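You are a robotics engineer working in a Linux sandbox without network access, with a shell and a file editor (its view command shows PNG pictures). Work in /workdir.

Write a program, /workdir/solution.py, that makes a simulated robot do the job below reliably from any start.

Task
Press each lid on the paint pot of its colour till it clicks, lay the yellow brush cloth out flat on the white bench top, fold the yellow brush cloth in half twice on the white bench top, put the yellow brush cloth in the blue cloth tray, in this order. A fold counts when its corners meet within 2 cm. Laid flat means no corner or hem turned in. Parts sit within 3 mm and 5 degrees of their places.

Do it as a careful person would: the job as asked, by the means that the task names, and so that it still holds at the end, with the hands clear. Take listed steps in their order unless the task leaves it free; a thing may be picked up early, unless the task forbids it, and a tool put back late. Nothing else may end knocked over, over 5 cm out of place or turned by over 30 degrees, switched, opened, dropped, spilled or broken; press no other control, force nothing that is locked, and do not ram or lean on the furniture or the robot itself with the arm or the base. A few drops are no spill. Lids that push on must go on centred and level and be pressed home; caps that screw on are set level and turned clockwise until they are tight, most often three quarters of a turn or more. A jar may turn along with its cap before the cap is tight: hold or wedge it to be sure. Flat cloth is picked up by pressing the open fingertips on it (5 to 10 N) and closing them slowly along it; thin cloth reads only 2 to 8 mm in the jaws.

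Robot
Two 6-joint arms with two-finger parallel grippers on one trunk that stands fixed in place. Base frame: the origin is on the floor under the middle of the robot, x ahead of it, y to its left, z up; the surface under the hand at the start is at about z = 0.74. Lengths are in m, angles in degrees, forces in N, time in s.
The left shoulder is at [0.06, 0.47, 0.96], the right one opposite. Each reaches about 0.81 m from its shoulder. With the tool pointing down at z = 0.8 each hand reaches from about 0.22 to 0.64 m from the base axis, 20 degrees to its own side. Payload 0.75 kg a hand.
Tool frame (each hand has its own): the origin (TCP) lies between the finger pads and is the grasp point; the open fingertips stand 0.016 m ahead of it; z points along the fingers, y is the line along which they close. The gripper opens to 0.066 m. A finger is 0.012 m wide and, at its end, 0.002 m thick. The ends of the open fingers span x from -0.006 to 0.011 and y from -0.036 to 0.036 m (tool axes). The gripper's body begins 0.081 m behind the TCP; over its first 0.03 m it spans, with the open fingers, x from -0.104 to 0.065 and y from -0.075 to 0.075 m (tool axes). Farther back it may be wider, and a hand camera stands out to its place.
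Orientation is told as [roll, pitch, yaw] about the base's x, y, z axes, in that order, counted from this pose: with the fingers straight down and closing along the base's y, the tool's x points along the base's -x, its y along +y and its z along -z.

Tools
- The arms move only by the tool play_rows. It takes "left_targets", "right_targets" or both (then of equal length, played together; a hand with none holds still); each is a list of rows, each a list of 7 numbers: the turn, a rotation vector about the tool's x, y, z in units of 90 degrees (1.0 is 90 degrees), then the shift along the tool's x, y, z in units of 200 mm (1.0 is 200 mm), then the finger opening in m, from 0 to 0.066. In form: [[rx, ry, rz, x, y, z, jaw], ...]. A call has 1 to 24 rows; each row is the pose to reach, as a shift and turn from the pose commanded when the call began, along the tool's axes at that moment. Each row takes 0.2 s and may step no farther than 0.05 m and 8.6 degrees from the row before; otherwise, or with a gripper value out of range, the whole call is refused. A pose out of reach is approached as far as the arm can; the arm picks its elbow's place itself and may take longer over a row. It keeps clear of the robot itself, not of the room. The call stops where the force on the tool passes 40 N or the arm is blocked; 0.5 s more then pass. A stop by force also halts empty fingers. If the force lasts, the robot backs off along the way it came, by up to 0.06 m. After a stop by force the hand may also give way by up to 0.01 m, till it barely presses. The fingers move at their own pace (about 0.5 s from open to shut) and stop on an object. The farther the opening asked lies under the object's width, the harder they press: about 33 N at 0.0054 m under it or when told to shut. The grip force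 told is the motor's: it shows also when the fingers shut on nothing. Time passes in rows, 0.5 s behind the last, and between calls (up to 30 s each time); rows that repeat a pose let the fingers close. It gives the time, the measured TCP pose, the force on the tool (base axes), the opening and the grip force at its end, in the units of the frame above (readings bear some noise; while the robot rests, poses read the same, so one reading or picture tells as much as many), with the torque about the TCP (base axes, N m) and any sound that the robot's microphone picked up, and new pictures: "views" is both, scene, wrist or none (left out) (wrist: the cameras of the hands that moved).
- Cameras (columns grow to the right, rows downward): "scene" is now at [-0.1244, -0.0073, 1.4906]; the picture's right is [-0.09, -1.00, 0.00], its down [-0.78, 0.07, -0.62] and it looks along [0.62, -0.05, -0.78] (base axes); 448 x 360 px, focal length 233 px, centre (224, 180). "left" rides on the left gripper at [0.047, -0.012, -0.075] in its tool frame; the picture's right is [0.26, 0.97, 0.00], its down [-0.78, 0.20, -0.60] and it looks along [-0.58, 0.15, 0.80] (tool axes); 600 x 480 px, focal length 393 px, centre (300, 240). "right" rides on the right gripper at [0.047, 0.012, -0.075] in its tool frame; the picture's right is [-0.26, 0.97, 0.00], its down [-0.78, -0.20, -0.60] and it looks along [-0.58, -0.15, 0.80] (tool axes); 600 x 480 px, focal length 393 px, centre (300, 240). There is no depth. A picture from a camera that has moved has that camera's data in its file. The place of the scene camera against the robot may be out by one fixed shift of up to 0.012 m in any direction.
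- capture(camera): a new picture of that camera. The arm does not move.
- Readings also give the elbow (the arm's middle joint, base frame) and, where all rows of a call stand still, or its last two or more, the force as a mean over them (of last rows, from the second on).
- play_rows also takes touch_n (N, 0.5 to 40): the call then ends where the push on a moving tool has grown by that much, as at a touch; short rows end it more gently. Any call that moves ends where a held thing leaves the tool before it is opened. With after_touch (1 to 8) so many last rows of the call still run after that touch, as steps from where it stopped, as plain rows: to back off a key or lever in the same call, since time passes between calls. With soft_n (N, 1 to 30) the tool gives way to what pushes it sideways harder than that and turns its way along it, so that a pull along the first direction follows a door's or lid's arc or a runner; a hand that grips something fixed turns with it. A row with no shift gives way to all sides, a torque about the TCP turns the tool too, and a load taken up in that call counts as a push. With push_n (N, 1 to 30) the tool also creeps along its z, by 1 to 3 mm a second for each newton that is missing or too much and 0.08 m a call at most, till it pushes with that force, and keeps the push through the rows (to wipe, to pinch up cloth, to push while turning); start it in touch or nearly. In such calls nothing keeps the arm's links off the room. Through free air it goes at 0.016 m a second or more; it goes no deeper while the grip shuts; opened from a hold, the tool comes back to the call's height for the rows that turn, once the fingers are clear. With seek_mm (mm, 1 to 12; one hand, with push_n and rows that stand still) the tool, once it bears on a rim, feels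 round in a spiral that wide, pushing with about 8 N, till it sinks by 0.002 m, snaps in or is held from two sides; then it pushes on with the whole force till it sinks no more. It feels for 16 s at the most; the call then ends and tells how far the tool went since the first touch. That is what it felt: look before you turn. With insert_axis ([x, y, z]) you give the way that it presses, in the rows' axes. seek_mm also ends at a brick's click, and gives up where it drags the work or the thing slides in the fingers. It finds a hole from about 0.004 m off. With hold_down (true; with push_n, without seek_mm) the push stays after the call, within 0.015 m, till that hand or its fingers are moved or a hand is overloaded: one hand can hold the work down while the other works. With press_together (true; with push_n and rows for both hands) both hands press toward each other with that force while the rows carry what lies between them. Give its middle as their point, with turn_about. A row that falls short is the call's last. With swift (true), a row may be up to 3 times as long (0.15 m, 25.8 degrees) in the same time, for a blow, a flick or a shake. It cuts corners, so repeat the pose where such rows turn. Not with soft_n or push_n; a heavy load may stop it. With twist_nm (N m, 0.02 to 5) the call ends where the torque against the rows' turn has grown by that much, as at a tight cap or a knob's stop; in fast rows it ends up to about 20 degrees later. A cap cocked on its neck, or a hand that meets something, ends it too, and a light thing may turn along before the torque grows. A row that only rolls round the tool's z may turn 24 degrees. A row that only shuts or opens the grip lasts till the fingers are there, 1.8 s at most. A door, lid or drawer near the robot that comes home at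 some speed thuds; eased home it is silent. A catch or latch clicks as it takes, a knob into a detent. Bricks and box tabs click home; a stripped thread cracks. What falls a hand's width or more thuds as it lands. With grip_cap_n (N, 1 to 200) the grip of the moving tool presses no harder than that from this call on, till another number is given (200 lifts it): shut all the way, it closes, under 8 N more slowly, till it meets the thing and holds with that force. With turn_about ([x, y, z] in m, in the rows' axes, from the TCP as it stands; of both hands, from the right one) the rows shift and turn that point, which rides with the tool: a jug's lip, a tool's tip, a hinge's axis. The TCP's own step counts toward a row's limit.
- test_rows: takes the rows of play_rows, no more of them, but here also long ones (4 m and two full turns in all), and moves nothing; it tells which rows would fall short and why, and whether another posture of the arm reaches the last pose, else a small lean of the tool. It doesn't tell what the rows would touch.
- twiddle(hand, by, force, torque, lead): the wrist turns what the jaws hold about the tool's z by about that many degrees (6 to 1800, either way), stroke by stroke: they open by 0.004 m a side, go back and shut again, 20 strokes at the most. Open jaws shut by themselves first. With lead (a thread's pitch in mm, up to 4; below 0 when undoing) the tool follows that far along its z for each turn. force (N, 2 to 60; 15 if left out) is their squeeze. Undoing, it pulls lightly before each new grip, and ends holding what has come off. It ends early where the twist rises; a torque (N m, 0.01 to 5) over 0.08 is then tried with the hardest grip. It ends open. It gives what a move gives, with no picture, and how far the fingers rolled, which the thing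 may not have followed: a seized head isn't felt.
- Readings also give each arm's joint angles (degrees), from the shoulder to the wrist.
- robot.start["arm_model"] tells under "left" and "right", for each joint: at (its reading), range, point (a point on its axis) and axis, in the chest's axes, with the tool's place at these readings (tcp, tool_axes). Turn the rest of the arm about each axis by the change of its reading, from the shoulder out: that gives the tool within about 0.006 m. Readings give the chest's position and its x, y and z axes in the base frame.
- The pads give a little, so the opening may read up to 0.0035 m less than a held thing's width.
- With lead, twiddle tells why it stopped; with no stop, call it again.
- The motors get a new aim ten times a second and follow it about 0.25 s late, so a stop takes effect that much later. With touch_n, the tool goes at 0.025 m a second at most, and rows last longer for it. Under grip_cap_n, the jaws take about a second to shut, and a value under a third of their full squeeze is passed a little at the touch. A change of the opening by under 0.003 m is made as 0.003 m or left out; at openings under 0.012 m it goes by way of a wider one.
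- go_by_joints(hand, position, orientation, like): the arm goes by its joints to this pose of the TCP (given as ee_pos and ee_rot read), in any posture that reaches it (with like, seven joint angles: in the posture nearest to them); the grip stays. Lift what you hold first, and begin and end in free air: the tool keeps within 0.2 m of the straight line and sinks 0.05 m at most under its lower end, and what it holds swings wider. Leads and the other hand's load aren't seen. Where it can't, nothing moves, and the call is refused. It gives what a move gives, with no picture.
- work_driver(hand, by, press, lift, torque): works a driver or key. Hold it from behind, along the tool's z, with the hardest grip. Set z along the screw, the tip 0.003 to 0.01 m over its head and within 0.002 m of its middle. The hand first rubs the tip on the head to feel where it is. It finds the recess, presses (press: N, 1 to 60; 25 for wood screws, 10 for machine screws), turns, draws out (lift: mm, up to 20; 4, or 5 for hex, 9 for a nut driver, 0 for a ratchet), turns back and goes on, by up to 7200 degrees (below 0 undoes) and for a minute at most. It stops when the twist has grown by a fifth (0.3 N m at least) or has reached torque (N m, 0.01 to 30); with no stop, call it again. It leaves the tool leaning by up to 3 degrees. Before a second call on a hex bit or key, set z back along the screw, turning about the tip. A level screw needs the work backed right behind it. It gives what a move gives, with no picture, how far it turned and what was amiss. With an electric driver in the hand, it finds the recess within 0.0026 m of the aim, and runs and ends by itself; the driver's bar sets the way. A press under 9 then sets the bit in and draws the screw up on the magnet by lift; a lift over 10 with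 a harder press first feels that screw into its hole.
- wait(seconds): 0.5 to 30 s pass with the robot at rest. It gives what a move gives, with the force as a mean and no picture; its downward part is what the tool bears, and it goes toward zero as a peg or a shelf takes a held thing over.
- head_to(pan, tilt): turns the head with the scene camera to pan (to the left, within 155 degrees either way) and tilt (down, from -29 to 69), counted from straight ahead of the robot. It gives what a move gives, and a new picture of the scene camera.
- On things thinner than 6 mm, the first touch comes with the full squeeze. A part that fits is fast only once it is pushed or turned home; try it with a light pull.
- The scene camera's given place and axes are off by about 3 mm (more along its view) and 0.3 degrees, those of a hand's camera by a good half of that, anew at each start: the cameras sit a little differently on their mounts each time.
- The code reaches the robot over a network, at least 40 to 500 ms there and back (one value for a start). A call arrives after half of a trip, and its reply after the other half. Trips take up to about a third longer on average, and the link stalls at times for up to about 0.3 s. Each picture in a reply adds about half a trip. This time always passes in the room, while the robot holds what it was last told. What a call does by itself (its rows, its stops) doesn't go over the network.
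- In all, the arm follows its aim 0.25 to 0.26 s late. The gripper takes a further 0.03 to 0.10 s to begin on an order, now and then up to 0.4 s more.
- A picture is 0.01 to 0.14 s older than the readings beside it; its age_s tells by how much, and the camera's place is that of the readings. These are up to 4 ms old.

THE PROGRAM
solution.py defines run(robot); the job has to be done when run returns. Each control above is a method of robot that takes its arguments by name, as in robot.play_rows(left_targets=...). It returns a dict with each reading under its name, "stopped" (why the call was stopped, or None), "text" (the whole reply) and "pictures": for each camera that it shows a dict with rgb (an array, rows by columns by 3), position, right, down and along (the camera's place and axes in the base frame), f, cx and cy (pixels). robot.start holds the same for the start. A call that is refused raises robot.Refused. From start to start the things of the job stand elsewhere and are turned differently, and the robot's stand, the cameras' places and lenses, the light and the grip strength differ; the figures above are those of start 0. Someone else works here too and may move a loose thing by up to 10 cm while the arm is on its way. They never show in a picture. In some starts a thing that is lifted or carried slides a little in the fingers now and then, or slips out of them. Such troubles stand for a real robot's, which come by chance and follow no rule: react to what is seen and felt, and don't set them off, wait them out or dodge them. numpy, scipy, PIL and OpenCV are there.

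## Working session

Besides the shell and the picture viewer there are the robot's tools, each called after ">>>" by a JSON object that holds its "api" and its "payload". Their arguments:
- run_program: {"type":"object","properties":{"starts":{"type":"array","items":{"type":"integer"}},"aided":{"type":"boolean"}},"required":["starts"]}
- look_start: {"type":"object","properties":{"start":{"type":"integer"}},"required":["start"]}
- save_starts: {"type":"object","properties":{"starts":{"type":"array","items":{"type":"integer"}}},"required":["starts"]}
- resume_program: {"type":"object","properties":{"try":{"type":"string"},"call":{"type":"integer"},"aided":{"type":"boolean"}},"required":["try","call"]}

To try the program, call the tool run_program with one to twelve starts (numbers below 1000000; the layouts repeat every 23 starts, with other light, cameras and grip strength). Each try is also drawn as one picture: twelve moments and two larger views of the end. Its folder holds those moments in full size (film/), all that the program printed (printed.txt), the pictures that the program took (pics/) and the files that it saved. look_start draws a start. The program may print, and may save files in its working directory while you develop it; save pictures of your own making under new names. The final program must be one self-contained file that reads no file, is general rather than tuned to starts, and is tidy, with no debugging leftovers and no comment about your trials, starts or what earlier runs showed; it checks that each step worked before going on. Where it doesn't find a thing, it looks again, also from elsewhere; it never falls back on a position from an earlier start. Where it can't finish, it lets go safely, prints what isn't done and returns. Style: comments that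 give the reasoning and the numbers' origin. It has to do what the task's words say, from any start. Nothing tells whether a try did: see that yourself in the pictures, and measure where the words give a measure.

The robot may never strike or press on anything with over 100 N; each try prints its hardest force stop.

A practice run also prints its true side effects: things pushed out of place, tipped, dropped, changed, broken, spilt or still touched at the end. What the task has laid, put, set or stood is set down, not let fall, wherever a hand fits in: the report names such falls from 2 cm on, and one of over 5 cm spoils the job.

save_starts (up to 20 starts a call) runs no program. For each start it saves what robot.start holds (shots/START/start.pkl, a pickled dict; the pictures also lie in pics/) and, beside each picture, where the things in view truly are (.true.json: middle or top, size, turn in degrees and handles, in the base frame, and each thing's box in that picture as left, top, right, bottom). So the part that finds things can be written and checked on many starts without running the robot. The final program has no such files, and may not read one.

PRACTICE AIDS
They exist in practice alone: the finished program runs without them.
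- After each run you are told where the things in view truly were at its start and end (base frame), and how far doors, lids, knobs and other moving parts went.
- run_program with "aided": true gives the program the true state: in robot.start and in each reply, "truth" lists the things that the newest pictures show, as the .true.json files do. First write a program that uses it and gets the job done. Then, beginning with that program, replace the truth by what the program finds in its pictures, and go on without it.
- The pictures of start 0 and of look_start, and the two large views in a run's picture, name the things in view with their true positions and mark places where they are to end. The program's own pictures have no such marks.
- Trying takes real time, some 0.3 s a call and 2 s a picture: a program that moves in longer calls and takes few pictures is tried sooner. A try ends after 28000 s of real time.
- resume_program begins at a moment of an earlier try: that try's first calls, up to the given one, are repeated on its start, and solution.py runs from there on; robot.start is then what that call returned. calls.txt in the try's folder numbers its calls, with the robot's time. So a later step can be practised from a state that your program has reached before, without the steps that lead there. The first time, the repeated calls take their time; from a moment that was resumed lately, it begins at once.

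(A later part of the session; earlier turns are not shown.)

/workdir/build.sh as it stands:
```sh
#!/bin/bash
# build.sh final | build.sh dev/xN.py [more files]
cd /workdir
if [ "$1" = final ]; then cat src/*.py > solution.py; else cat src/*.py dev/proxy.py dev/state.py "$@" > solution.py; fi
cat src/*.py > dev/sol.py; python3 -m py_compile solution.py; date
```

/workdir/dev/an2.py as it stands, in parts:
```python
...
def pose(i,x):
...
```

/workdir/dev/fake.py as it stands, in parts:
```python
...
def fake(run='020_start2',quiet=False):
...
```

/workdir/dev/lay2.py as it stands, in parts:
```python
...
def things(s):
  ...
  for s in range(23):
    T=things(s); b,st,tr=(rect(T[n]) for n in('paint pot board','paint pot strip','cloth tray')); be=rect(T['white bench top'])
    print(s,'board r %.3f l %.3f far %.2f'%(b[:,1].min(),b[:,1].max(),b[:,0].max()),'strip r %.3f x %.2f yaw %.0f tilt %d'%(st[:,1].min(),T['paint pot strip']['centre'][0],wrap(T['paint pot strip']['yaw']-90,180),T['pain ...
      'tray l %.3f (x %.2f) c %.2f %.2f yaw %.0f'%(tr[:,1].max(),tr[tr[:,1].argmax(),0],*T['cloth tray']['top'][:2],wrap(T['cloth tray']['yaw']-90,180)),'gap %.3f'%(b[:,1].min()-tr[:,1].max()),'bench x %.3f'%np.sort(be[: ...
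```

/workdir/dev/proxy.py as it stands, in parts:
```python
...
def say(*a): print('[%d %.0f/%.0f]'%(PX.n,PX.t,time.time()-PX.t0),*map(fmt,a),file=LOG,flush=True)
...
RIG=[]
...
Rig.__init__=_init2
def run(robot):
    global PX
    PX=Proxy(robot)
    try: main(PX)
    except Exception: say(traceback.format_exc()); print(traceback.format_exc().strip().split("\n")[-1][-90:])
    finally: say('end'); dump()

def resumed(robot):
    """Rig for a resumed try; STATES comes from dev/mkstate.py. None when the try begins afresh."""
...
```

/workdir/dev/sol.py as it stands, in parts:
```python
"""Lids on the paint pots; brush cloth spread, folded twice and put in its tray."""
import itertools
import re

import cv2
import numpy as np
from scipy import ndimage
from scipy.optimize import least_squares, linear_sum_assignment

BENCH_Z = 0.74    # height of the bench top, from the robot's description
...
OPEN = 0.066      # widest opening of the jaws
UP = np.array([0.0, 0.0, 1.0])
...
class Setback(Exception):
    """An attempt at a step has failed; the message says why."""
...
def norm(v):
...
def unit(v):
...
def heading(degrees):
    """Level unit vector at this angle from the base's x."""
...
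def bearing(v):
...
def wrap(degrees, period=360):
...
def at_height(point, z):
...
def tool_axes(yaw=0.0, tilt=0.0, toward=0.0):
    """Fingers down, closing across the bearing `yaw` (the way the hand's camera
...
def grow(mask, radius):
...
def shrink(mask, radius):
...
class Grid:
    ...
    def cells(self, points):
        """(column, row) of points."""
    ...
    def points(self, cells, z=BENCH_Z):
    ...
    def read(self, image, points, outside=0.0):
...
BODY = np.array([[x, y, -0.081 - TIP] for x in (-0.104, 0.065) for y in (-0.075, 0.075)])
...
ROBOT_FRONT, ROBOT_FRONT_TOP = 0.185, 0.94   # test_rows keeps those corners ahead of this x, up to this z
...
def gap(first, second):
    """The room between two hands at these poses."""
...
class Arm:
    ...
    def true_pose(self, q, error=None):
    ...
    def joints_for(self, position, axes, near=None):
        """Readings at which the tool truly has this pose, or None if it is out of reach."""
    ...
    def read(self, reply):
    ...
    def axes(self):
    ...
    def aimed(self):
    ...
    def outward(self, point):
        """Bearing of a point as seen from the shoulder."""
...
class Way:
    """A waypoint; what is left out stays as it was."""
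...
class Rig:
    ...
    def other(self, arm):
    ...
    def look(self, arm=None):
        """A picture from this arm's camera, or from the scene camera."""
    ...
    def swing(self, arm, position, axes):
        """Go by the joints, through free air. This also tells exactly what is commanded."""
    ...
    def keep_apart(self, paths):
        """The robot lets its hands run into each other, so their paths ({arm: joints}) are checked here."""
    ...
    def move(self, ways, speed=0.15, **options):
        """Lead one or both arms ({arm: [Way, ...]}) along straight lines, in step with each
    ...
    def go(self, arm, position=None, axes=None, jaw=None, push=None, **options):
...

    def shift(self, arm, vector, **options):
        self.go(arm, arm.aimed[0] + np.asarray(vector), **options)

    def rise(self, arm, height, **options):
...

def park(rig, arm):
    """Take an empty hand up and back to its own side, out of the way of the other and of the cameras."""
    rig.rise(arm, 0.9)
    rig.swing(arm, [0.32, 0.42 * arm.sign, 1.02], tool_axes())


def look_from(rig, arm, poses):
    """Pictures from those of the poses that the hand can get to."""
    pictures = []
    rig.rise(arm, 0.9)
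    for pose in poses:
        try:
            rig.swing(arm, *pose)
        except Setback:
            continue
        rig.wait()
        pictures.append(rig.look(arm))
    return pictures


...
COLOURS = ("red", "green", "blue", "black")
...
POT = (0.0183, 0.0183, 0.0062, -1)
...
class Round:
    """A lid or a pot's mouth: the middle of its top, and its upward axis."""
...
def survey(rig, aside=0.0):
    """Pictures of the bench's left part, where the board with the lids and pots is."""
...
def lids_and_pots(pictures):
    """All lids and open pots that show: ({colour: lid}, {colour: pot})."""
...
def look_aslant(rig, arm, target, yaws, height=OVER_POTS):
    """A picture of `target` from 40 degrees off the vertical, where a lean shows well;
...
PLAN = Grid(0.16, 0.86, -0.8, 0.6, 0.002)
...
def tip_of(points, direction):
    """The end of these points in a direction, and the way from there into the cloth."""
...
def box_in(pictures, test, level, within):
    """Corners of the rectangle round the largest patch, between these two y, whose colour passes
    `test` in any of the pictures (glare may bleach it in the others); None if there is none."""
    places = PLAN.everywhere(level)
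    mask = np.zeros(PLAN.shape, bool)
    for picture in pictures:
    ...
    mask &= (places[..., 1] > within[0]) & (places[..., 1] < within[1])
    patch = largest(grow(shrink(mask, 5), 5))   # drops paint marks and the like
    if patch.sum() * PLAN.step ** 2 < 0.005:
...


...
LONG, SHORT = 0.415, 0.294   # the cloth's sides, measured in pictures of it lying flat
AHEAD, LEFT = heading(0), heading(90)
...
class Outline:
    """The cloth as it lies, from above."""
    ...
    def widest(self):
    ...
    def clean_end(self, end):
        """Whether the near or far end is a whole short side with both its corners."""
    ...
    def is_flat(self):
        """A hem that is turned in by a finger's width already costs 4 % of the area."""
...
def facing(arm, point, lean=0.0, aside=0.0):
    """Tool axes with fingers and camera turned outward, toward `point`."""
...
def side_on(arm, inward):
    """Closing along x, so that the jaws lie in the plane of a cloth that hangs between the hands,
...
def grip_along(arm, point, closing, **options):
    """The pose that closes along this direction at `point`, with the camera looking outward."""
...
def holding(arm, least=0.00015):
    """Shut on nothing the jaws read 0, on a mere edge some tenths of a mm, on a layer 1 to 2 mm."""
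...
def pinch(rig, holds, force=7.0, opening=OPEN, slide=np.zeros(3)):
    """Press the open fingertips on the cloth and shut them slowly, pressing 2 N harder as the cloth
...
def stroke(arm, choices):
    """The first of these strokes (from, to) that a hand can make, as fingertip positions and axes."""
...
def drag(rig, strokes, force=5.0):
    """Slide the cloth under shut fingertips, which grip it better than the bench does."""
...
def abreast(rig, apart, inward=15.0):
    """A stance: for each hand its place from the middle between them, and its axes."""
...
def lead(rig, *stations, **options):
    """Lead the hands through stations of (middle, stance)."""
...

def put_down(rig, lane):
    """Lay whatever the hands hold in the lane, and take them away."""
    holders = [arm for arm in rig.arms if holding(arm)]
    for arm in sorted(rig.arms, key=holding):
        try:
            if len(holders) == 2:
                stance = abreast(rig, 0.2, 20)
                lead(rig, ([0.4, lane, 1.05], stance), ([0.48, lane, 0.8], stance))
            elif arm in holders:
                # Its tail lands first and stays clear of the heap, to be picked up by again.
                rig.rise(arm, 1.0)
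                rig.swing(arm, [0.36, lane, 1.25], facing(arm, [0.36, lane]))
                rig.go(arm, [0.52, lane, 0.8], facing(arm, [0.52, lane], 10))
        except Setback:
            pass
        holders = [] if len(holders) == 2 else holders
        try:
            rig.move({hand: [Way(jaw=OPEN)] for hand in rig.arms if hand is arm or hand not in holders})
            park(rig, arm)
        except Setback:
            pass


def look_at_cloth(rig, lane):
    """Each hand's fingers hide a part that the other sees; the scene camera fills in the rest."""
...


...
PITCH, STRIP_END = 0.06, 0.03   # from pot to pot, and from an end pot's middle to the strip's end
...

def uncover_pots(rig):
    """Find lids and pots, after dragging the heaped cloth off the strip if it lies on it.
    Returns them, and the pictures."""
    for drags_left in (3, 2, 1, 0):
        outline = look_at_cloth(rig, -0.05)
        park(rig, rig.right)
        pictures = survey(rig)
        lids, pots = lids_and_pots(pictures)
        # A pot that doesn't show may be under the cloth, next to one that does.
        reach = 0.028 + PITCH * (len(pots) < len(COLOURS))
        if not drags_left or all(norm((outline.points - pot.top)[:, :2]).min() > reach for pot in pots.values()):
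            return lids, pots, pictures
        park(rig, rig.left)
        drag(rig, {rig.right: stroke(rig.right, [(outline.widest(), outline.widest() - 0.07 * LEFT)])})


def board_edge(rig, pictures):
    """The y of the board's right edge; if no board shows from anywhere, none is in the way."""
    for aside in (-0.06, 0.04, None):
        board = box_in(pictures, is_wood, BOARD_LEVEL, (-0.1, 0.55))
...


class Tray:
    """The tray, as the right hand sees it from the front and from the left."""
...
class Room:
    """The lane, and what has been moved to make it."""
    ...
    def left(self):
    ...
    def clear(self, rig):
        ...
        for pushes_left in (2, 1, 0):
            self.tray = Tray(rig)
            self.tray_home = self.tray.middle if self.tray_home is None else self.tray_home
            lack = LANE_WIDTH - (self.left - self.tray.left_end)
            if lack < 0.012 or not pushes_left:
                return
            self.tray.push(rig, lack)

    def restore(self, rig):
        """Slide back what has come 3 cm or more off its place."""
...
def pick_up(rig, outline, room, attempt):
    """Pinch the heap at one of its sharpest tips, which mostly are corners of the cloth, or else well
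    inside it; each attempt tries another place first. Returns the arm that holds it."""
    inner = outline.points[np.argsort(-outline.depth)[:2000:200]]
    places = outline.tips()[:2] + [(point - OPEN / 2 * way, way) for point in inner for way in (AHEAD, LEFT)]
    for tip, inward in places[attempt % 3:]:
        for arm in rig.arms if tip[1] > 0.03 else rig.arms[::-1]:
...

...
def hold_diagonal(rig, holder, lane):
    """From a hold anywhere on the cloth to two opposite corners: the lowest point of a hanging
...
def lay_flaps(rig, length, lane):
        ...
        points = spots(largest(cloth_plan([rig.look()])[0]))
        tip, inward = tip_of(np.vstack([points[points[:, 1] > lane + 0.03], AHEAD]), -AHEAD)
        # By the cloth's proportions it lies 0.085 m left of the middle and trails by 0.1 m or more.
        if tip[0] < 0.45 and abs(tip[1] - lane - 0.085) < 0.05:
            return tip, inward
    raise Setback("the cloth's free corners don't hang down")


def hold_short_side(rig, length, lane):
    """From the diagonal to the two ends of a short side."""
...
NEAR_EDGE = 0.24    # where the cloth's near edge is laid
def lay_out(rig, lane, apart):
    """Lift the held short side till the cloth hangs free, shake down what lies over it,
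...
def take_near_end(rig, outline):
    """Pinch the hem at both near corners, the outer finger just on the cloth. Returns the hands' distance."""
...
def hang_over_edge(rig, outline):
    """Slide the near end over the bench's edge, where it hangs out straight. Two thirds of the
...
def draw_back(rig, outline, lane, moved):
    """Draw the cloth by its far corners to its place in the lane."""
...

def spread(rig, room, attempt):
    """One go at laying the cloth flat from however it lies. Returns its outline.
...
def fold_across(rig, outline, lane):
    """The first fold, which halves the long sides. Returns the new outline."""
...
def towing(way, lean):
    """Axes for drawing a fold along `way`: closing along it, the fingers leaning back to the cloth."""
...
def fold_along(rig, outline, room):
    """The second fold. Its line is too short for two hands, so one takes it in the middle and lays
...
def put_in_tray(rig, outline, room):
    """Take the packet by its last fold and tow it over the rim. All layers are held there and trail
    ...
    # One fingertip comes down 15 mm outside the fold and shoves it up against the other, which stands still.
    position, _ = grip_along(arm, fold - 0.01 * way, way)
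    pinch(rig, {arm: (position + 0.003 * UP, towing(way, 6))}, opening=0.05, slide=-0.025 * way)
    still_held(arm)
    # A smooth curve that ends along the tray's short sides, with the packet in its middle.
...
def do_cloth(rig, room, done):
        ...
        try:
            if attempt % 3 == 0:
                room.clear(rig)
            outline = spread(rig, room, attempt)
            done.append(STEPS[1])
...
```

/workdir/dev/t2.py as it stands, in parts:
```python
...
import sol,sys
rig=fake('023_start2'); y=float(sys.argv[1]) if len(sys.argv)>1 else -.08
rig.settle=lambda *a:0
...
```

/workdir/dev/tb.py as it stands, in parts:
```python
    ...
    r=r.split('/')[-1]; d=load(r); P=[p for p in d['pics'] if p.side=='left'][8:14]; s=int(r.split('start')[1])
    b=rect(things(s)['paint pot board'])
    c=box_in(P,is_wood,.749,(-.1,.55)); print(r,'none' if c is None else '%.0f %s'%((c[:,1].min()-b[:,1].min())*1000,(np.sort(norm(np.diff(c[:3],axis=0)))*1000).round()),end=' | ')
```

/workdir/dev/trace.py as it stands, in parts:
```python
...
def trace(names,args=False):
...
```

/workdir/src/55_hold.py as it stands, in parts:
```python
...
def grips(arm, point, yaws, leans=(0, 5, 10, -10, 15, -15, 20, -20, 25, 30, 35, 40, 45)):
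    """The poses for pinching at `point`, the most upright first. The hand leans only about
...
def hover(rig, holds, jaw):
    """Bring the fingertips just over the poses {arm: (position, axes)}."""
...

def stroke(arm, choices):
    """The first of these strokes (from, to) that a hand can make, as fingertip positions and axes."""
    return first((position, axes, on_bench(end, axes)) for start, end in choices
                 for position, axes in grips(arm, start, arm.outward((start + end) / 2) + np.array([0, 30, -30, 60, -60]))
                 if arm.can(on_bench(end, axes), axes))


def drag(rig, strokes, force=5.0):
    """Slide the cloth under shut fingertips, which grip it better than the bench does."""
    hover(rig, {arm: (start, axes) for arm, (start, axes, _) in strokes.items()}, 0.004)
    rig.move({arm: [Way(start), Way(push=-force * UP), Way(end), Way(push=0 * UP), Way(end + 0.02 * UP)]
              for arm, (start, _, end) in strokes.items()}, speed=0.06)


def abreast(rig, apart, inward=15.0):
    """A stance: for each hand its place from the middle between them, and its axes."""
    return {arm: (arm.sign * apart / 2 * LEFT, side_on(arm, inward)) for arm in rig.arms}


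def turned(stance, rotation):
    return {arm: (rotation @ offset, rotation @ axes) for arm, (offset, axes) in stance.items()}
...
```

```bash
cd /workdir; python3 - <<'E'
def sub(f,a,b):
    f='/workdir/src/'+f; s=open(f).read(); assert s.count(a)==1,(f,a,s.count(a)); open(f,'w').write(s.replace(a,b))
def between(f,a,b,new):
    f='/workdir/src/'+f; s=open(f).read(); i=s.index(a); j=s.index(b,i) if b else len(s); open(f,'w').write(s[:i]+new+s[j:])
sub('00_head.py','import itertools\nimport re\n','import itertools\nimport re\nfrom contextlib import suppress\n')
sub('00_head.py','from scipy.optimize import least_squares, linear_sum_assignment\n','')
sub('10_arm.py','''    def shift(self, arm, vector, **options):''','''    def open(self, *arms):
        """Open the jaws where they are, whatever the pose."""
        self.play({arm: [(arm.command, OPEN, arm.aim, np.zeros(3))] * 3 for arm in arms})

    def shift(self, arm, vector, **options):''')
between('20_calib.py','def park(','def look_from','''def park(rig, arm):
    """Take an empty hand up and back to its own side, out of the way of the other and of the cameras."""
    place = np.array([0.32, 0.42 * arm.sign, 1.02])
    if norm(arm.aimed[0] - place) > 0.001:
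        with suppress(Setback):
            rig.rise(arm, 0.9)
        rig.swing(arm, place, tool_axes())


''')
between('55_hold.py','def put_down(','def look_at_cloth','''def put_down(rig, lane):
    """Lay whatever the hands hold in the lane, and take them away."""
    holders = [arm for arm in rig.arms if holding(arm)]
    with suppress(Setback):
        if len(holders) == 2:
            stance = abreast(rig, 0.2, 20)
            lead(rig, ([0.4, lane, 1.05], stance), ([0.48, lane, 0.8], stance))
        elif holders:
            arm = holders[0]
            park(rig, rig.other(arm))
            # Its tail lands first and stays clear of the heap, to be picked up by again.
            rig.rise(arm, 1.0)
            rig.swing(arm, [0.36, lane, 1.25], facing(arm, [0.36, lane]))
            rig.go(arm, [0.52, lane, 0.8], facing(arm, [0.52, lane], 10))
    with suppress(Setback):
        rig.open(*rig.arms)
    for arm in rig.arms * 2:   # one may be in the other's way at first
        with suppress(Setback):
            park(rig, arm)


''')
sub('50_see.py','grow(shrink(mask, 5), 5))   # drops paint marks and the like','grow(shrink(mask, 3), 3))   # drops fringes and thin paint marks')
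between('57_room.py','def uncover_pots','def board_edge','''def uncover_pots(rig):
    """Find lids and pots, after dragging the heaped cloth off the strip if it lies on it.
    Returns them, and the pictures."""
    for drags_left in (3, 2, 1, 0):
        pictures = survey(rig)
        lids, pots = lids_and_pots(pictures)
        with suppress(Setback):
            outline = look_at_cloth(rig, -0.05)
            # A pot that doesn't show may be under the cloth, next to one that does.
            reach = 0.028 + PITCH * (len(pots) < len(COLOURS))
            if drags_left and any(norm((outline.points - pot.top)[:, :2]).min() < reach for pot in pots.values()):
                drag(rig, {rig.right: stroke(rig.right, [(outline.widest(), outline.widest() - 0.07 * LEFT)])})
                park(rig, rig.right)
                continue
        park(rig, rig.right)
        return lids, pots, pictures


''')
sub('57_room.py','''            self.tray = Tray(rig)
            self.tray_home = self.tray.middle if self.tray_home is None else self.tray_home
            lack''','''            try:
                self.tray = Tray(rig)
            except Setback:
                if self.tray is None:
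                    raise
                return   # the cloth lies over it
            self.tray_home = self.tray.middle if self.tray_home is None else self.tray_home
            lack''')
sub('90_run.py','''            if attempt % 3 == 0:
                room.clear(rig)
''','''            room.clear(rig)
''')
sub('60_unfold.py','places[attempt % 3:]','places[(0, 0, 2, 1)[attempt % 4]:]')
sub('60_unfold.py','each attempt tries another place first','later attempts try other places first')
sub('60_unfold.py','''        tip, inward = tip_of(np.vstack([points[points[:, 1] > lane + 0.03], AHEAD]), -AHEAD)
        # By the cloth's proportions it lies 0.085 m left of the middle and trails by 0.1 m or more.
        if tip[0] < 0.45 and abs(tip[1] - lane - 0.085) < 0.05:
            return tip, inward
''','''        # By the cloth's proportions it lies 0.085 m left of the middle and trails by 0.1 m or more.
        flap = points[(abs(points[:, 1] - lane - 0.085) < 0.055) & (points[:, 0] < 0.5)]
        if len(flap) > 500:
            return tip_of(flap, -AHEAD)
''')
between('70_flat.py','def spread(',None,'''def is_ready(outline, lane):
    """Whether it lies flat, and in its place in the lane."""
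    off = outline.points.mean(0)[:2] - [NEAR_EDGE + LONG / 2, lane]
    return outline.is_flat() and abs(outline.yaw) < 10 and norm(off) < 0.035


def spread(rig, room, attempt):
    """One go at laying the cloth flat from however it lies. Returns its outline.

    Laid down by a short side, the trailing end comes out straight and the held end rumpled;
    that one is then straightened over the bench's edge. If only the near end is good, the
    cloth is taken by it and laid again. Every fourth attempt begins afresh in any case."""
    lane = room.lane
    outline = look_at_cloth(rig, lane)
    for lays in range(4):
        go_on = lays > 0 or attempt % 4 < 3
        if go_on and is_ready(outline, lane):
            return outline
        if go_on and lays < 3 and outline.clean_end(-1) and outline.share > 0.6:
            lay_out(rig, lane, take_near_end(rig, outline))
        elif lays == 0:
            hold_short_side(rig, hold_diagonal(rig, pick_up(rig, outline, room, attempt), lane), lane)
            lay_out(rig, lane, SHORT - 0.06)   # the corners are held 3 cm in from their tips
        else:
            break
        outline = look_at_cloth(rig, lane)
        for least in (0.5, 0.7):   # a second time only if most of it lies open
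            if outline.share > least:
                draw_back(rig, outline, lane, hang_over_edge(rig, outline))
                outline = look_at_cloth(rig, lane)
            if outline.clean_end(-1):
                break
    raise Setback("the cloth doesn't lie flat")
''')
sub('80_fold.py','''    position, _ = grip_along(arm, fold - 0.01 * way, way)
    pinch(rig, {arm: (position + 0.003 * UP, towing(way, 6))}, opening=0.05, slide=-0.025 * way)
''','''    # The lean of 6 degrees lets the one stand on the bench and the other on the packet.
    pinch(rig, {arm: (fold - 0.01 * way + 0.004 * UP, towing(way, 6))}, opening=0.05, slide=-0.025 * way)
''')
E
./build.sh final; cd dev; python3 tb.py; echo; cat > t3.py <<'E'
from fake import *
from lay2 import things,rect as trect
import sol,sys,traceback
rig=fake('023_start2')
rig.settle=lambda *a,**k:0
def swing_to(arm,q,h):
    rig.keep_apart({arm:np.linspace(arm.aim,q,20)}); arm.aim=arm.q=q
rig.swing_to=swing_to
worst=[99,9,9]
def play(rows,**k):
    for a,r in rows.items():
        a.command,a.jaw,a.aim,a.push=r[-1]; a.q=a.aim; a.width=.002 if a.jaw==0 else a.jaw
        p=[np.degrees(x[2][4]) for x in r]; worst[0]=min(worst[0],min(np.abs(p)))
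        for x in r:
            p,ax=a.true_pose(x[2]); b=p+BODY@ax.T; worst[2]=min(worst[2],b[:,2].min())
            if not np.all((b[:,0]>ROBOT_FRONT)|(b[:,2]>ROBOT_FRONT_TOP)): print('BODY',a.side,p.round(3)); break
    worst[1]=min(worst[1],gap(rig.left.aimed,rig.right.aimed))
rig.play=play
def filled(corners):
    return cv2.fillPoly(np.zeros(PLAN.shape,np.uint8),[np.round(PLAN.cells(corners)).astype(np.int32)],1)>0
def corners(x0,x1,y,w,yaw=0):
    c=np.array([(x0+x1)/2,y,0]); return np.array([c+i*heading(yaw)*(x1-x0)/2+j*heading(yaw+90)*w/2 for i,j in((1,1),(1,-1),(-1,-1),(-1,1))])
def rect(*a): return Outline(filled(corners(*a)))
def home():
    for a in rig.arms: a.aim=a.q=a.joints_for(np.array([.38,y+a.sign*.3,1.04]),side_on(a,-10)); a.jaw=OPEN
res=[]
def T(name,f):
    home(); worst[:]=99,9,9
    try:
        f()
        if worst[0]<12 or worst[1]<.008 or worst[2]<.79: res.append('%s p%.0f g%.3f b%.3f'%(name,*worst))
    except Setback as e: res.append('%s FAIL %s %s'%(name,str(e)[:22],[(x.name,x.lineno) for x in traceback.extract_tb(e.__traceback__)][2:5]))
def shut(*arms):
    for a in arms or rig.arms: a.jaw=0;a.width=.002
S={}
class Pic: pass
rig.look=lambda a=None:(S.setdefault('looks',[]).append(a),Pic())[1]
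sol.box_in=lambda *a:S['tray']
sol.cloth_plan=lambda *a:(S['mask'],None)
def lac(r,l):
    rig.move({arm:[Way(at_height(arm.aimed[0],max(arm.aimed[0][2],.9)),jaw=OPEN)] for arm in rig.arms})
    for arm in sorted(rig.arms,key=lambda arm:-arm.sign*(arm.aimed[0][1]-l)): rig.swing(arm,[.38,l+arm.sign*.3,1.04],side_on(arm,-10))
    return S['next']
sol.look_at_cloth=lac
def tail(r,arm):
    h=r.other(arm); t=h.position-S['L'][0]*UP; return [(arm.position,unit(t-arm.position))] if abs(t[2]-.915)<.16 else []
sol.sight_tail=tail
_tt=sol.take_tail
def tt(*a):
    r=_tt(*a); S['L'].pop(0); return r
sol.take_tail=tt
for s in map(int,sys.argv[1:]):
    res.clear(); Tt=things(s); t=dict(Tt['cloth tray']); t['size']=[.23,.29]; S['tray']=trect(t); st=Tt['paint pot strip']
    pots={c:Round(POT,np.array(st['centre'])+[0,0,.017]+k*.0595*heading(st['yaw'])) for c,k in zip(COLOURS,(-1.5,-.5,.5,1.5))}
    room=Room(pots,trect(Tt['paint pot board'])[:,1].min()); y=-.05
    def clear():
        sol.measure_lid=lambda r,a,c,g:(look_aslant(r,a,g.top,a.outward(g.top)+np.array([10,40,70,100])),look_aslant(r,a,g.top,a.outward(g.top)-np.array([60,40,90,20])),g)[2]
        def fr(g,*a): g.score=1; return g
        sol.fit_round=fr; sol.centre_round=fr; sol.holds_lid=lambda a:True
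        _p=Tray.push
        def push(t,r,d): _p(t,r,d); S['tray']=S['tray']+d*t.rightward; res.append('push %.3f'%d)
        Tray.push=push; room.clear(rig); Tray.push=_p
        if len(room.tray.pictures)!=2: res.append('tray pics %d'%len(room.tray.pictures))
    T('clear',clear); y=room.lane
    def unfold(L,dy):
        S['L']=L; c=np.array(Tt['yellow brush cloth']['centre']); o=rect(c[0]-.08,c[0]+.08,c[1],.15,20)
        l=hold_diagonal(rig,pick_up(rig,o,room,0),y)
        S['mask']=filled(np.array([[dy,y+.085,0],[.6,y+.28,0],[.6,y-.1,0]])); hold_short_side(rig,l,y); lay_out(rig,y,.234)
    for L,dy in(([.46],.37),([.14,.33,.45],.43),([.22,.49],.4),([.28,.43],.4)): T('unfold%s'%L,lambda:unfold(L,dy))
    for yaw in(-8,0,8):
        T('near%d'%yaw,lambda:lay_out(rig,y,take_near_end(rig,rect(.24,.655,y,.295,yaw))))
        for x in(.58,.63): T('iron%d'%yaw,lambda:draw_back(rig,rect(.215,x,y,.295,yaw),y,hang_over_edge(rig,rect(.215,x,y,.295,yaw))))
        S['next']=rect(.295,.506,y,.298); T('f1 %d'%yaw,lambda:fold_across(rig,rect(.24,.655,y,.295,yaw),y))
        yy=room.tray.left_end+.15
        S['next']=rect(.295,.506,yy,.158); T('f2 %d'%yaw,lambda:fold_along(rig,rect(.295,.506,y,.298,yaw),room))
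        m=room.tray.middle; S['mask']=filled(corners(m[0]-.105,m[0]+.105,m[1],.158,bearing(room.tray.rightward)+90)); T('tray%d'%yaw,lambda:put_in_tray(rig,rect(.295,.506,yy,.158,yaw),room))
    for a in rig.arms: T('down1',lambda:(shut(a),put_down(rig,y)))
    T('down2',lambda:(shut(),put_down(rig,y))); T('restore',lambda:room.restore(rig))
    print(s,'lane %.3f left %.3f'%(y,room.left),'strip',room.strip_shift.round(3),*res,sep='\n   ' if len(res)>2 else ' ')
E
time python3 t3.py 3 20 & python3 t3.py 21 8; wait
```

```text
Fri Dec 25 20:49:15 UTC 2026
011_start0 -2 [171. 264.] | 011_start10 1 [170. 262.] | 011_start13 3 [172. 262.] | 011_start14 -0 [157. 171.] | 011_start15 -6 [171. 265.] | 011_start16 -4 [172. 266.] | 011_start2 -5 [172. 265.] | 011_start20 -1 [170. 261.] | 011_start21 2 [171. 263.] | 011_start22 -2 [170. 263.] | 011_start3 -2 [172. 263.] | 011_start8 2 [170. 263.] | 012_start0 -4 [174. 267.] | 012_start15 -6 [174. 268.] | 012_start2 -7 [173. 268.] | 012_start22 -4 [173. 267.] | 012_start3 -3 [173. 268.] | 012_start8 -3 [173. 270.] | 014_start0 -4 [177. 267.] | 014_start15 -6 [174. 268.] | 014_start2 -7 [173. 268.] | 014_start22 -6 [173. 269.] | 014_start8 -2 [172. 269.] | 
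21
   lane -0.066 left 0.009
   strip
   [-0.001  0.01   0.   ]
   iron-8 p18 g0.094 b0.789
   iron-8 p19 g0.093 b0.789
   iron0 p32 g0.094 b0.781
   iron0 p32 g0.093 b0.781
   iron8 p32 g0.095 b0.781
   iron8 p32 g0.094 b0.781
8
   lane -0.063 left 0.103
   strip
   [0. 0. 0.]
   push 0.033
   iron-8 p31 g0.094 b0.771
   iron-8 p31 g0.093 b0.771
   iron0 p32 g0.092 b0.771
   iron0 p32 g0.090 b0.771
   iron8 p32 g0.095 b0.771
   iron8 p32 g0.094 b0.771
3
   lane -0.094 left 0.009
   strip
   [-0.001  0.01   0.   ]
   push 0.023
   iron-8 p20 g0.097 b0.789
   iron-8 p20 g0.094 b0.789
   iron0 p14 g0.071 b0.789
   iron0 p14 g0.070 b0.789
   iron8 p32 g0.072 b0.771
   iron8 p32 g0.071 b0.771
20 lane -0.002 left 0.170 strip [0. 0. 0.] unfold[0.14, 0.33, 0.45] p23 g0.042 b0.789
real	0m37.107s
user	0m36.470s
sys	0m0.142s
```

```bash
cd /workdir; python3 - <<'E'
def between(f,a,b,new):
    f='/workdir/src/'+f; s=open(f).read(); i=s.index(a); j=s.index(b,i) if b else len(s); open(f,'w').write(s[:i]+new+s[j:])
between('55_hold.py','def stroke(','def abreast','''def stroke(arm, choices):
    """Poses along the first of these strokes (from, to) that a hand can make. It leans only where
    it must, for a leaning hand's camera comes as low as the pots."""
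    for start, end in choices:
        paths = [[next(grips(arm, point, [yaw]), None) for point in np.linspace(start, end, 4)]
                 for yaw in arm.outward((start + end) / 2) + np.array([0, 30, -30, 60, -60])]
        paths = [path for path in paths if all(path)]
        if paths:
            return min(paths, key=lambda path: max(axes[2, 2] for _, axes in path))
    raise Setback("the cloth is out of reach")


def drag(rig, strokes, force=5.0):
    """Slide the cloth under shut fingertips, which grip it better than the bench does."""
    hover(rig, {arm: path[0] for arm, path in strokes.items()}, 0.004)
    rig.move({arm: [Way(path[0][0]), Way(push=-force * UP), *(Way(*pose) for pose in path[1:]),
                    Way(push=0 * UP), Way(path[-1][0] + 0.02 * UP)] for arm, path in strokes.items()}, speed=0.06)


''')
s=open('/workdir/dev/proxy.py').read()
if 'JOB=run' not in s:
    s=s.replace("def run(robot):\n    global PX","JOB=run; CAP=[1e9]\nclass TimeUp(BaseException): pass\ndef run(robot):\n    global PX")
    s=s.replace("            s.n+=1\n","            s.n+=1\n            if time.time()-s.t0>CAP[0]: raise TimeUp()\n")
    s=s.replace("    try: main(PX)\n","    try: main(PX)\n    except TimeUp: say('TIME UP'); print('dev time cap')\n")
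    open('/workdir/dev/proxy.py','w').write(s)
E
cat > dev/xe.py <<'E'
def cloth(): return PX.truth['yellow brush cloth']
def own(): return np.array(cloth()['own_corners'])
def dists():
    o=own(); return (1000*np.array([norm(o[i]-o[j]) for i,j in((0,1),(1,2),(2,3),(3,0),(0,2),(1,3))])).round()
def tstate():
    try: return ['open',cloth()['lies_open'],'d',dists(),'top',cloth()['top_z']]
    except KeyError: return []
def peek(t,hands=()):
    old=PX.__dict__.get('tag',''); PX.tag=t
    for a in hands: RIG[0].look(a)
    RIG[0].look(); PX.tag=old
def trect(t):
    c=np.array(t.get('centre',t.get('top'))); return np.array([c+i*heading(t['yaw'])*t['size'][0]/2+j*heading(t['yaw']+90)*t['size'][1]/2 for i,j in((1,1),(1,-1),(-1,-1),(-1,1))])
_lac=look_at_cloth
def look_at_cloth(rig,lane):
    old=PX.__dict__.get('tag',''); fr=traceback.extract_stack()[-2]; PX.tag=fr.name+':'+PX.__dict__.get('did',''); o=_lac(rig,lane)
    say('OUT',PX.tag,'share %.2f'%o.share,(o.size*1000).round(),'yaw %.0f'%o.yaw,''.join(str(int(c.clean)) for c in o.corners.values()),'FLAT' if o.is_flat() else '',*tstate()); PX.tag=old; PX.did=''; return o
_pinch=pinch
def pinch(rig,holds,force=7.0,**k):
    who=traceback.extract_stack()[-2].name
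    try: o0=own()
    except KeyError: o0=None
    _pinch(rig,holds,force,**k); extra=[]
    if who in('fold_across','fold_along','put_in_tray') and o0 is not None:
        peek('pinched'); o1=own(); mid=np.mean([p for p,_ in holds.values()],axis=0); cl=AHEAD if who=='fold_across' else LEFT; sg=np.sign((o0-mid)@cl)
        extra=['from',((o0-mid)@cl*1000).round(),'in',(-(o1-o0)@cl*sg*1000).round()]
    say('PINCH',who,[round(a.width*1000,1) for a in holds],*extra)
_init_s=Setback.__init__
def _sb(s,*a):
    _init_s(s,*a); st=[f.name for f in traceback.extract_stack()[:-1] if f.name not in('g','run','main','<module>','call')]
    say('SETBACK',*a,'<'.join(st[::-1][:5]))
Setback.__init__=_sb
def did(names):
    for name in names.split():
        def wrapf(f,name=name):
            def g(*a,**k):
                r=f(*a,**k); PX.did=name; return r
            return g
        globals()[name]=wrapf(globals()[name])
did('lay_out draw_back put_down')
_tt=take_tail
def take_tail(rig,holder,*a):
    PX.tag='tail'; r=_tt(rig,holder,*a); PX.tag=''; arm=rig.other(holder)
    try: d=[norm(own()-h.position).min() for h in(holder,)]
    except KeyError: d=''
    say('TAIL',arm.side,'%.3f'%r,'w %.1f %.1f'%(holder.width*1000,arm.width*1000)); return r
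_lay=lay
def lay(rig,stance,start,end,length,*a):
    say('LAY w',[round(a.width*1000,1) for a in stance]); return _lay(rig,stance,start,end,length,*a)
_tray=Tray.__init__
def _tray2(s,rig):
    old=PX.__dict__.get('tag',''); PX.tag='tray'; _tray(s,rig); PX.tag=old; t=PX.truth.get('cloth tray')
    say('TRAY',s.middle[:2],'left %.3f'%s.left_end,'yaw %.0f'%(bearing(s.rightward)+90),len(s.pictures),*(['true',t['top'][:2],'%.3f'%trect(t)[:,1].max(),wrap(t['yaw']-90,180)] if t else []),*tstate())
Tray.__init__=_tray2
trace('lay_flaps')
def truth_room(rig):
    rig.look(); st=PX.truth['paint pot strip']
    pots={c:Round(POT,np.array(st['centre'])+[0,0,.017]+k*.0595*heading(st['yaw'])) for c,k in zip(COLOURS,(-1.5,-.5,.5,1.5))}
    return Room(pots,trect(PX.truth['paint pot board'])[:,1].min())
E
cat > dev/x18.py <<'E'
_lo=lift_off
def lift_off(rig,*arms,**k):
    who=traceback.extract_stack()[-2].name
    if who in('fold_along','put_in_tray','fold_across'): peek('laid'); say('LAID',who,*tstate())
    _lo(rig,*arms,**k)
def main(robot):
    rig=resumed(robot); room=truth_room(rig); room.clear(rig); say('lane',room.lane)
    outline=spread(rig,room,0)
    outline=fold_across(rig,outline,room.lane)
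    outline=fold_along(rig,outline,room)
    put_in_tray(rig,outline,room); say('DONE')
E
cat dev/mkstate.py; RE="OUT" dev/sm 025 5 16; grep -n "" runs/025_start5/calls.txt | sed -n 150,158p | cut -c1-120; cd dev; python3 t3.py 3 & python3 t3.py 8; wait
```

```text
# mkstate.py run:call ... -> dev/state.py
import sys,pickle,zlib,base64
S=[]
for a in sys.argv[1:]:
    run,n=a.split(':'); n=int(n); d=pickle.load(open(f'/workdir/runs/{run}/log.pkl','rb')); n0=d.get('n0',0)
    r=[c[2] for c in d['calls'][:n-n0] if 'left_ee_pos' in c[2]][-1]
    st={k:v for k,v in d['start'].items() if k not in('text','truth')}
    S.append(dict(run=run,n=n,t=r['t'],pos=list(r['left_ee_pos'])+list(r['right_ee_pos']),start=st,arms=d['arms'],state=d.get('states',{}).get(n)))
open('/workdir/dev/state.py','w').write('STATES=%r\n'%base64.b85encode(zlib.compress(pickle.dumps(S))))
== 5
60 105s start open 0.23 area 0.206 size [193 169] yaw 4 clean 0100 d [115 108 189 66 213 119] top 0.807
137 284s unfold open 0.95 area 0.930 size [420 316] yaw -4 clean 0111 d [399 268 377 295 470 483] top 0.778
155 327s iron open 1 area 0.988 size [419 297] yaw -1 clean 1111 d [415 286 413 295 505 507] top 0.75
248 572s pre open 0.8 area 0.772 size [333 298] yaw 4 clean 1111 d [329 288 318 295 438 433] top 0.767
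276 641s fold1 open 0.54 area 0.520 size [226 326] yaw 0 clean 1101 d [ 63 289 45 297 253 330] top 0.757
291 678s between open 0.51 area 0.502 size [220 316] yaw 0 clean 1100 d [ 74 288 34 267 234 319] top 0.76
311 722s between open 0.52 area 0.505 size [222 318] yaw 0 clean 1100 d [ 64 293 36 285 252 324] top 0.759
327 760s between open 0.48 area 0.473 size [224 306] yaw 0 clean 1100 d [ 65 291 31 274 251 310] top 0.769
== 16
10 11s start open 0.24 area 0.222 size [206 167] yaw 10 clean 0100 d [117 111 167 71 224 81] top 0.809
142 310s unfold open 0.92 area 0.922 size [399 337] yaw -3 clean 0011 d [372 270 370 296 456 476] top 0.771
159 350s iron open 1 area 0.995 size [422 303] yaw -1 clean 0111 d [416 291 411 296 506 508] top 0.748
250 650s pre open 0.67 area 0.648 size [297 305] yaw 13 clean 1111 d [297 291 238 297 405 388] top 0.781
277 710s fold1 open 0.56 area 0.547 size [238 307] yaw 3 clean 0101 d [ 81 257 75 296 295 278] top 0.782
295 753s between open 0.5 area 0.482 size [226 296] yaw 1 clean 0111 d [ 71 249 34 287 274 270] top 0.768
150:150 325.4 s go_by_joints
151:151 326.8 s wait
152:152 327.1 s capture
153:153 327.7 s capture
154:154 328.3 s capture
155:155 329.0 s capture
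156:156 329.5 s capture
157:157 333.9 s play_rows
158:158 335.6 s play_rows
8
   lane -0.063 left 0.103
   strip
   [0. 0. 0.]
   push 0.033
   iron-8 p31 g0.094 b0.771
   iron-8 p31 g0.093 b0.771
   iron0 p32 g0.092 b0.771
   iron0 p32 g0.090 b0.771
   iron8 p32 g0.095 b0.771
   iron8 p32 g0.094 b0.771
3
   lane -0.094 left 0.009
   strip
   [-0.001  0.01   0.   ]
   push 0.023
   iron-8 p20 g0.097 b0.789
   iron-8 p20 g0.094 b0.789
   iron0 p14 g0.071 b0.789
   iron0 p14 g0.070 b0.789
   iron8 p32 g0.072 b0.771
   iron8 p32 g0.071 b0.771
```

```bash
cd /workdir; cp -r src dev/src_ctx8
python3 dev/mkstate.py 025_start5:155; ./build.sh dev/trace.py dev/xe.py dev/x18.py
```

```text
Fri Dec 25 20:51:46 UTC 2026
```

>>> {"api": "resume_program", "payload": {"try": "025_start5", "call": 155, "aided": true}}

```text
start 5: the program ran to its end; ended at 636 s after 149 calls; force stops 1, the hardest at 40 N; side effects: brush cloth is still touched; picture: runs/026_start5/film.png
truly, at the start (base frame, m): paint pot strip middle [0.426, 0.234, 0.766], turned -88.0 degrees; blue pot lid middle [0.309, 0.18, 0.754], turned 90.0 degrees; green pot lid middle [0.31, 0.107, 0.752], turned 35.0 degrees; red pot lid middle [0.35, 0.344, 0.754], turned 146.0 degrees; black pot lid middle [0.335, 0.264, 0.754], turned 92.0 degrees; yellow brush cloth middle [0.437, -0.137, 0.761], its own corners [[0.36, -0.217, 0.749], [0.459, -0.159, 0.741], [0.505, -0.061, 0.741], [0.34, -0.154, 0.746]], 23% lying open; white bench top top [0.6, -0.23, 0.74], turned -90.0 degrees; cloth tray top [0.449, -0.436, 0.744], turned -90.0 degrees; paint pot board middle [0.381, 0.232, 0.744], turned -88.0 degrees
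truly, at the end (base frame, m): paint pot strip middle [0.466, 0.209, 0.766], turned -68.0 degrees; blue pot lid middle [0.309, 0.18, 0.754], turned 90.0 degrees; green pot lid middle [0.299, 0.078, 0.75], turned -10.0 degrees; red pot lid middle [0.35, 0.344, 0.754], turned 146.0 degrees; black pot lid middle [0.335, 0.264, 0.754], turned 92.0 degrees; yellow brush cloth middle [0.419, -0.019, 1.089], its own corners [[0.477, -0.018, 0.863], [0.482, -0.045, 1.133], [0.478, -0.039, 1.262], [0.374, -0.059, 0.907]], 12% lying open; white bench top top [0.6, -0.23, 0.74], turned -90.0 degrees; cloth tray top [0.449, -0.436, 0.744], turned -90.0 degrees; paint pot board middle [0.381, 0.232, 0.744], turned -88.0 degrees
<run_path>.Setback: no two opposite corners were found
```

```bash
cd /workdir; RE=. N=200 dev/sm 026 5 | head -60
```

```text
== 5
156 324s resumed 025_start5 155
166 336s TRAY [ 0.455 -0.432] left -0.316 yaw 0 2 true [0.449, -0.436] -0.324 0 open 0.33 d [133 140 262 153 245 213] top 0.808
166 336s lane -0.08075
173 345s spread: share 0.32 [270 218] yaw -12 0000 open 0.33 d [133 140 262 153 245 213] top 0.808
181 371s PINCH pick_up [4.1]
194 402s TAIL left 0.394 w 4.1 0.0
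206 428s TAIL left 0.390 w 4.1 0.0
218 454s TAIL left 0.397 w 3.7 0.0
230 480s TAIL left 0.394 w 3.7 0.0
242 504s TAIL left 0.395 w 3.7 0.0
254 530s TAIL left 0.390 w 3.7 0.0
266 556s TAIL left 0.396 w 3.7 0.0
278 582s TAIL left 0.389 w 3.7 0.0
290 606s TAIL left 0.393 w 3.7 0.0
302 632s TAIL left 0.389 w 3.7 0.0
304 636s SETBACK no two opposite corners were found hold_diagonal<spread<_run_code<_run_module_as_main
304 636s Traceback (most recent call last):
 File "solution.py", line 2062, in run
 try: main(PX)
 ~~~~^^^^
 File "solution.py", line 2167, in main
 outline=spread(rig,room,0)
 File "solution.py", line 1856, in spread
 hold_short_side(rig, hold_diagonal(rig, pick_up(rig, outline, room, attempt), lane), lane)
 ~~~~~~~~~~~~~^^^^^^^^^^^^^^^^^^^^^^^^^^^^^^^^^^^^^^^^^^^^^^^^^
 File "solution.py", line 1724, in hold_diagonal
 raise Setback("no two opposite corners were found")
<run_path>.Setback: no two opposite corners were found
304 636s end
```

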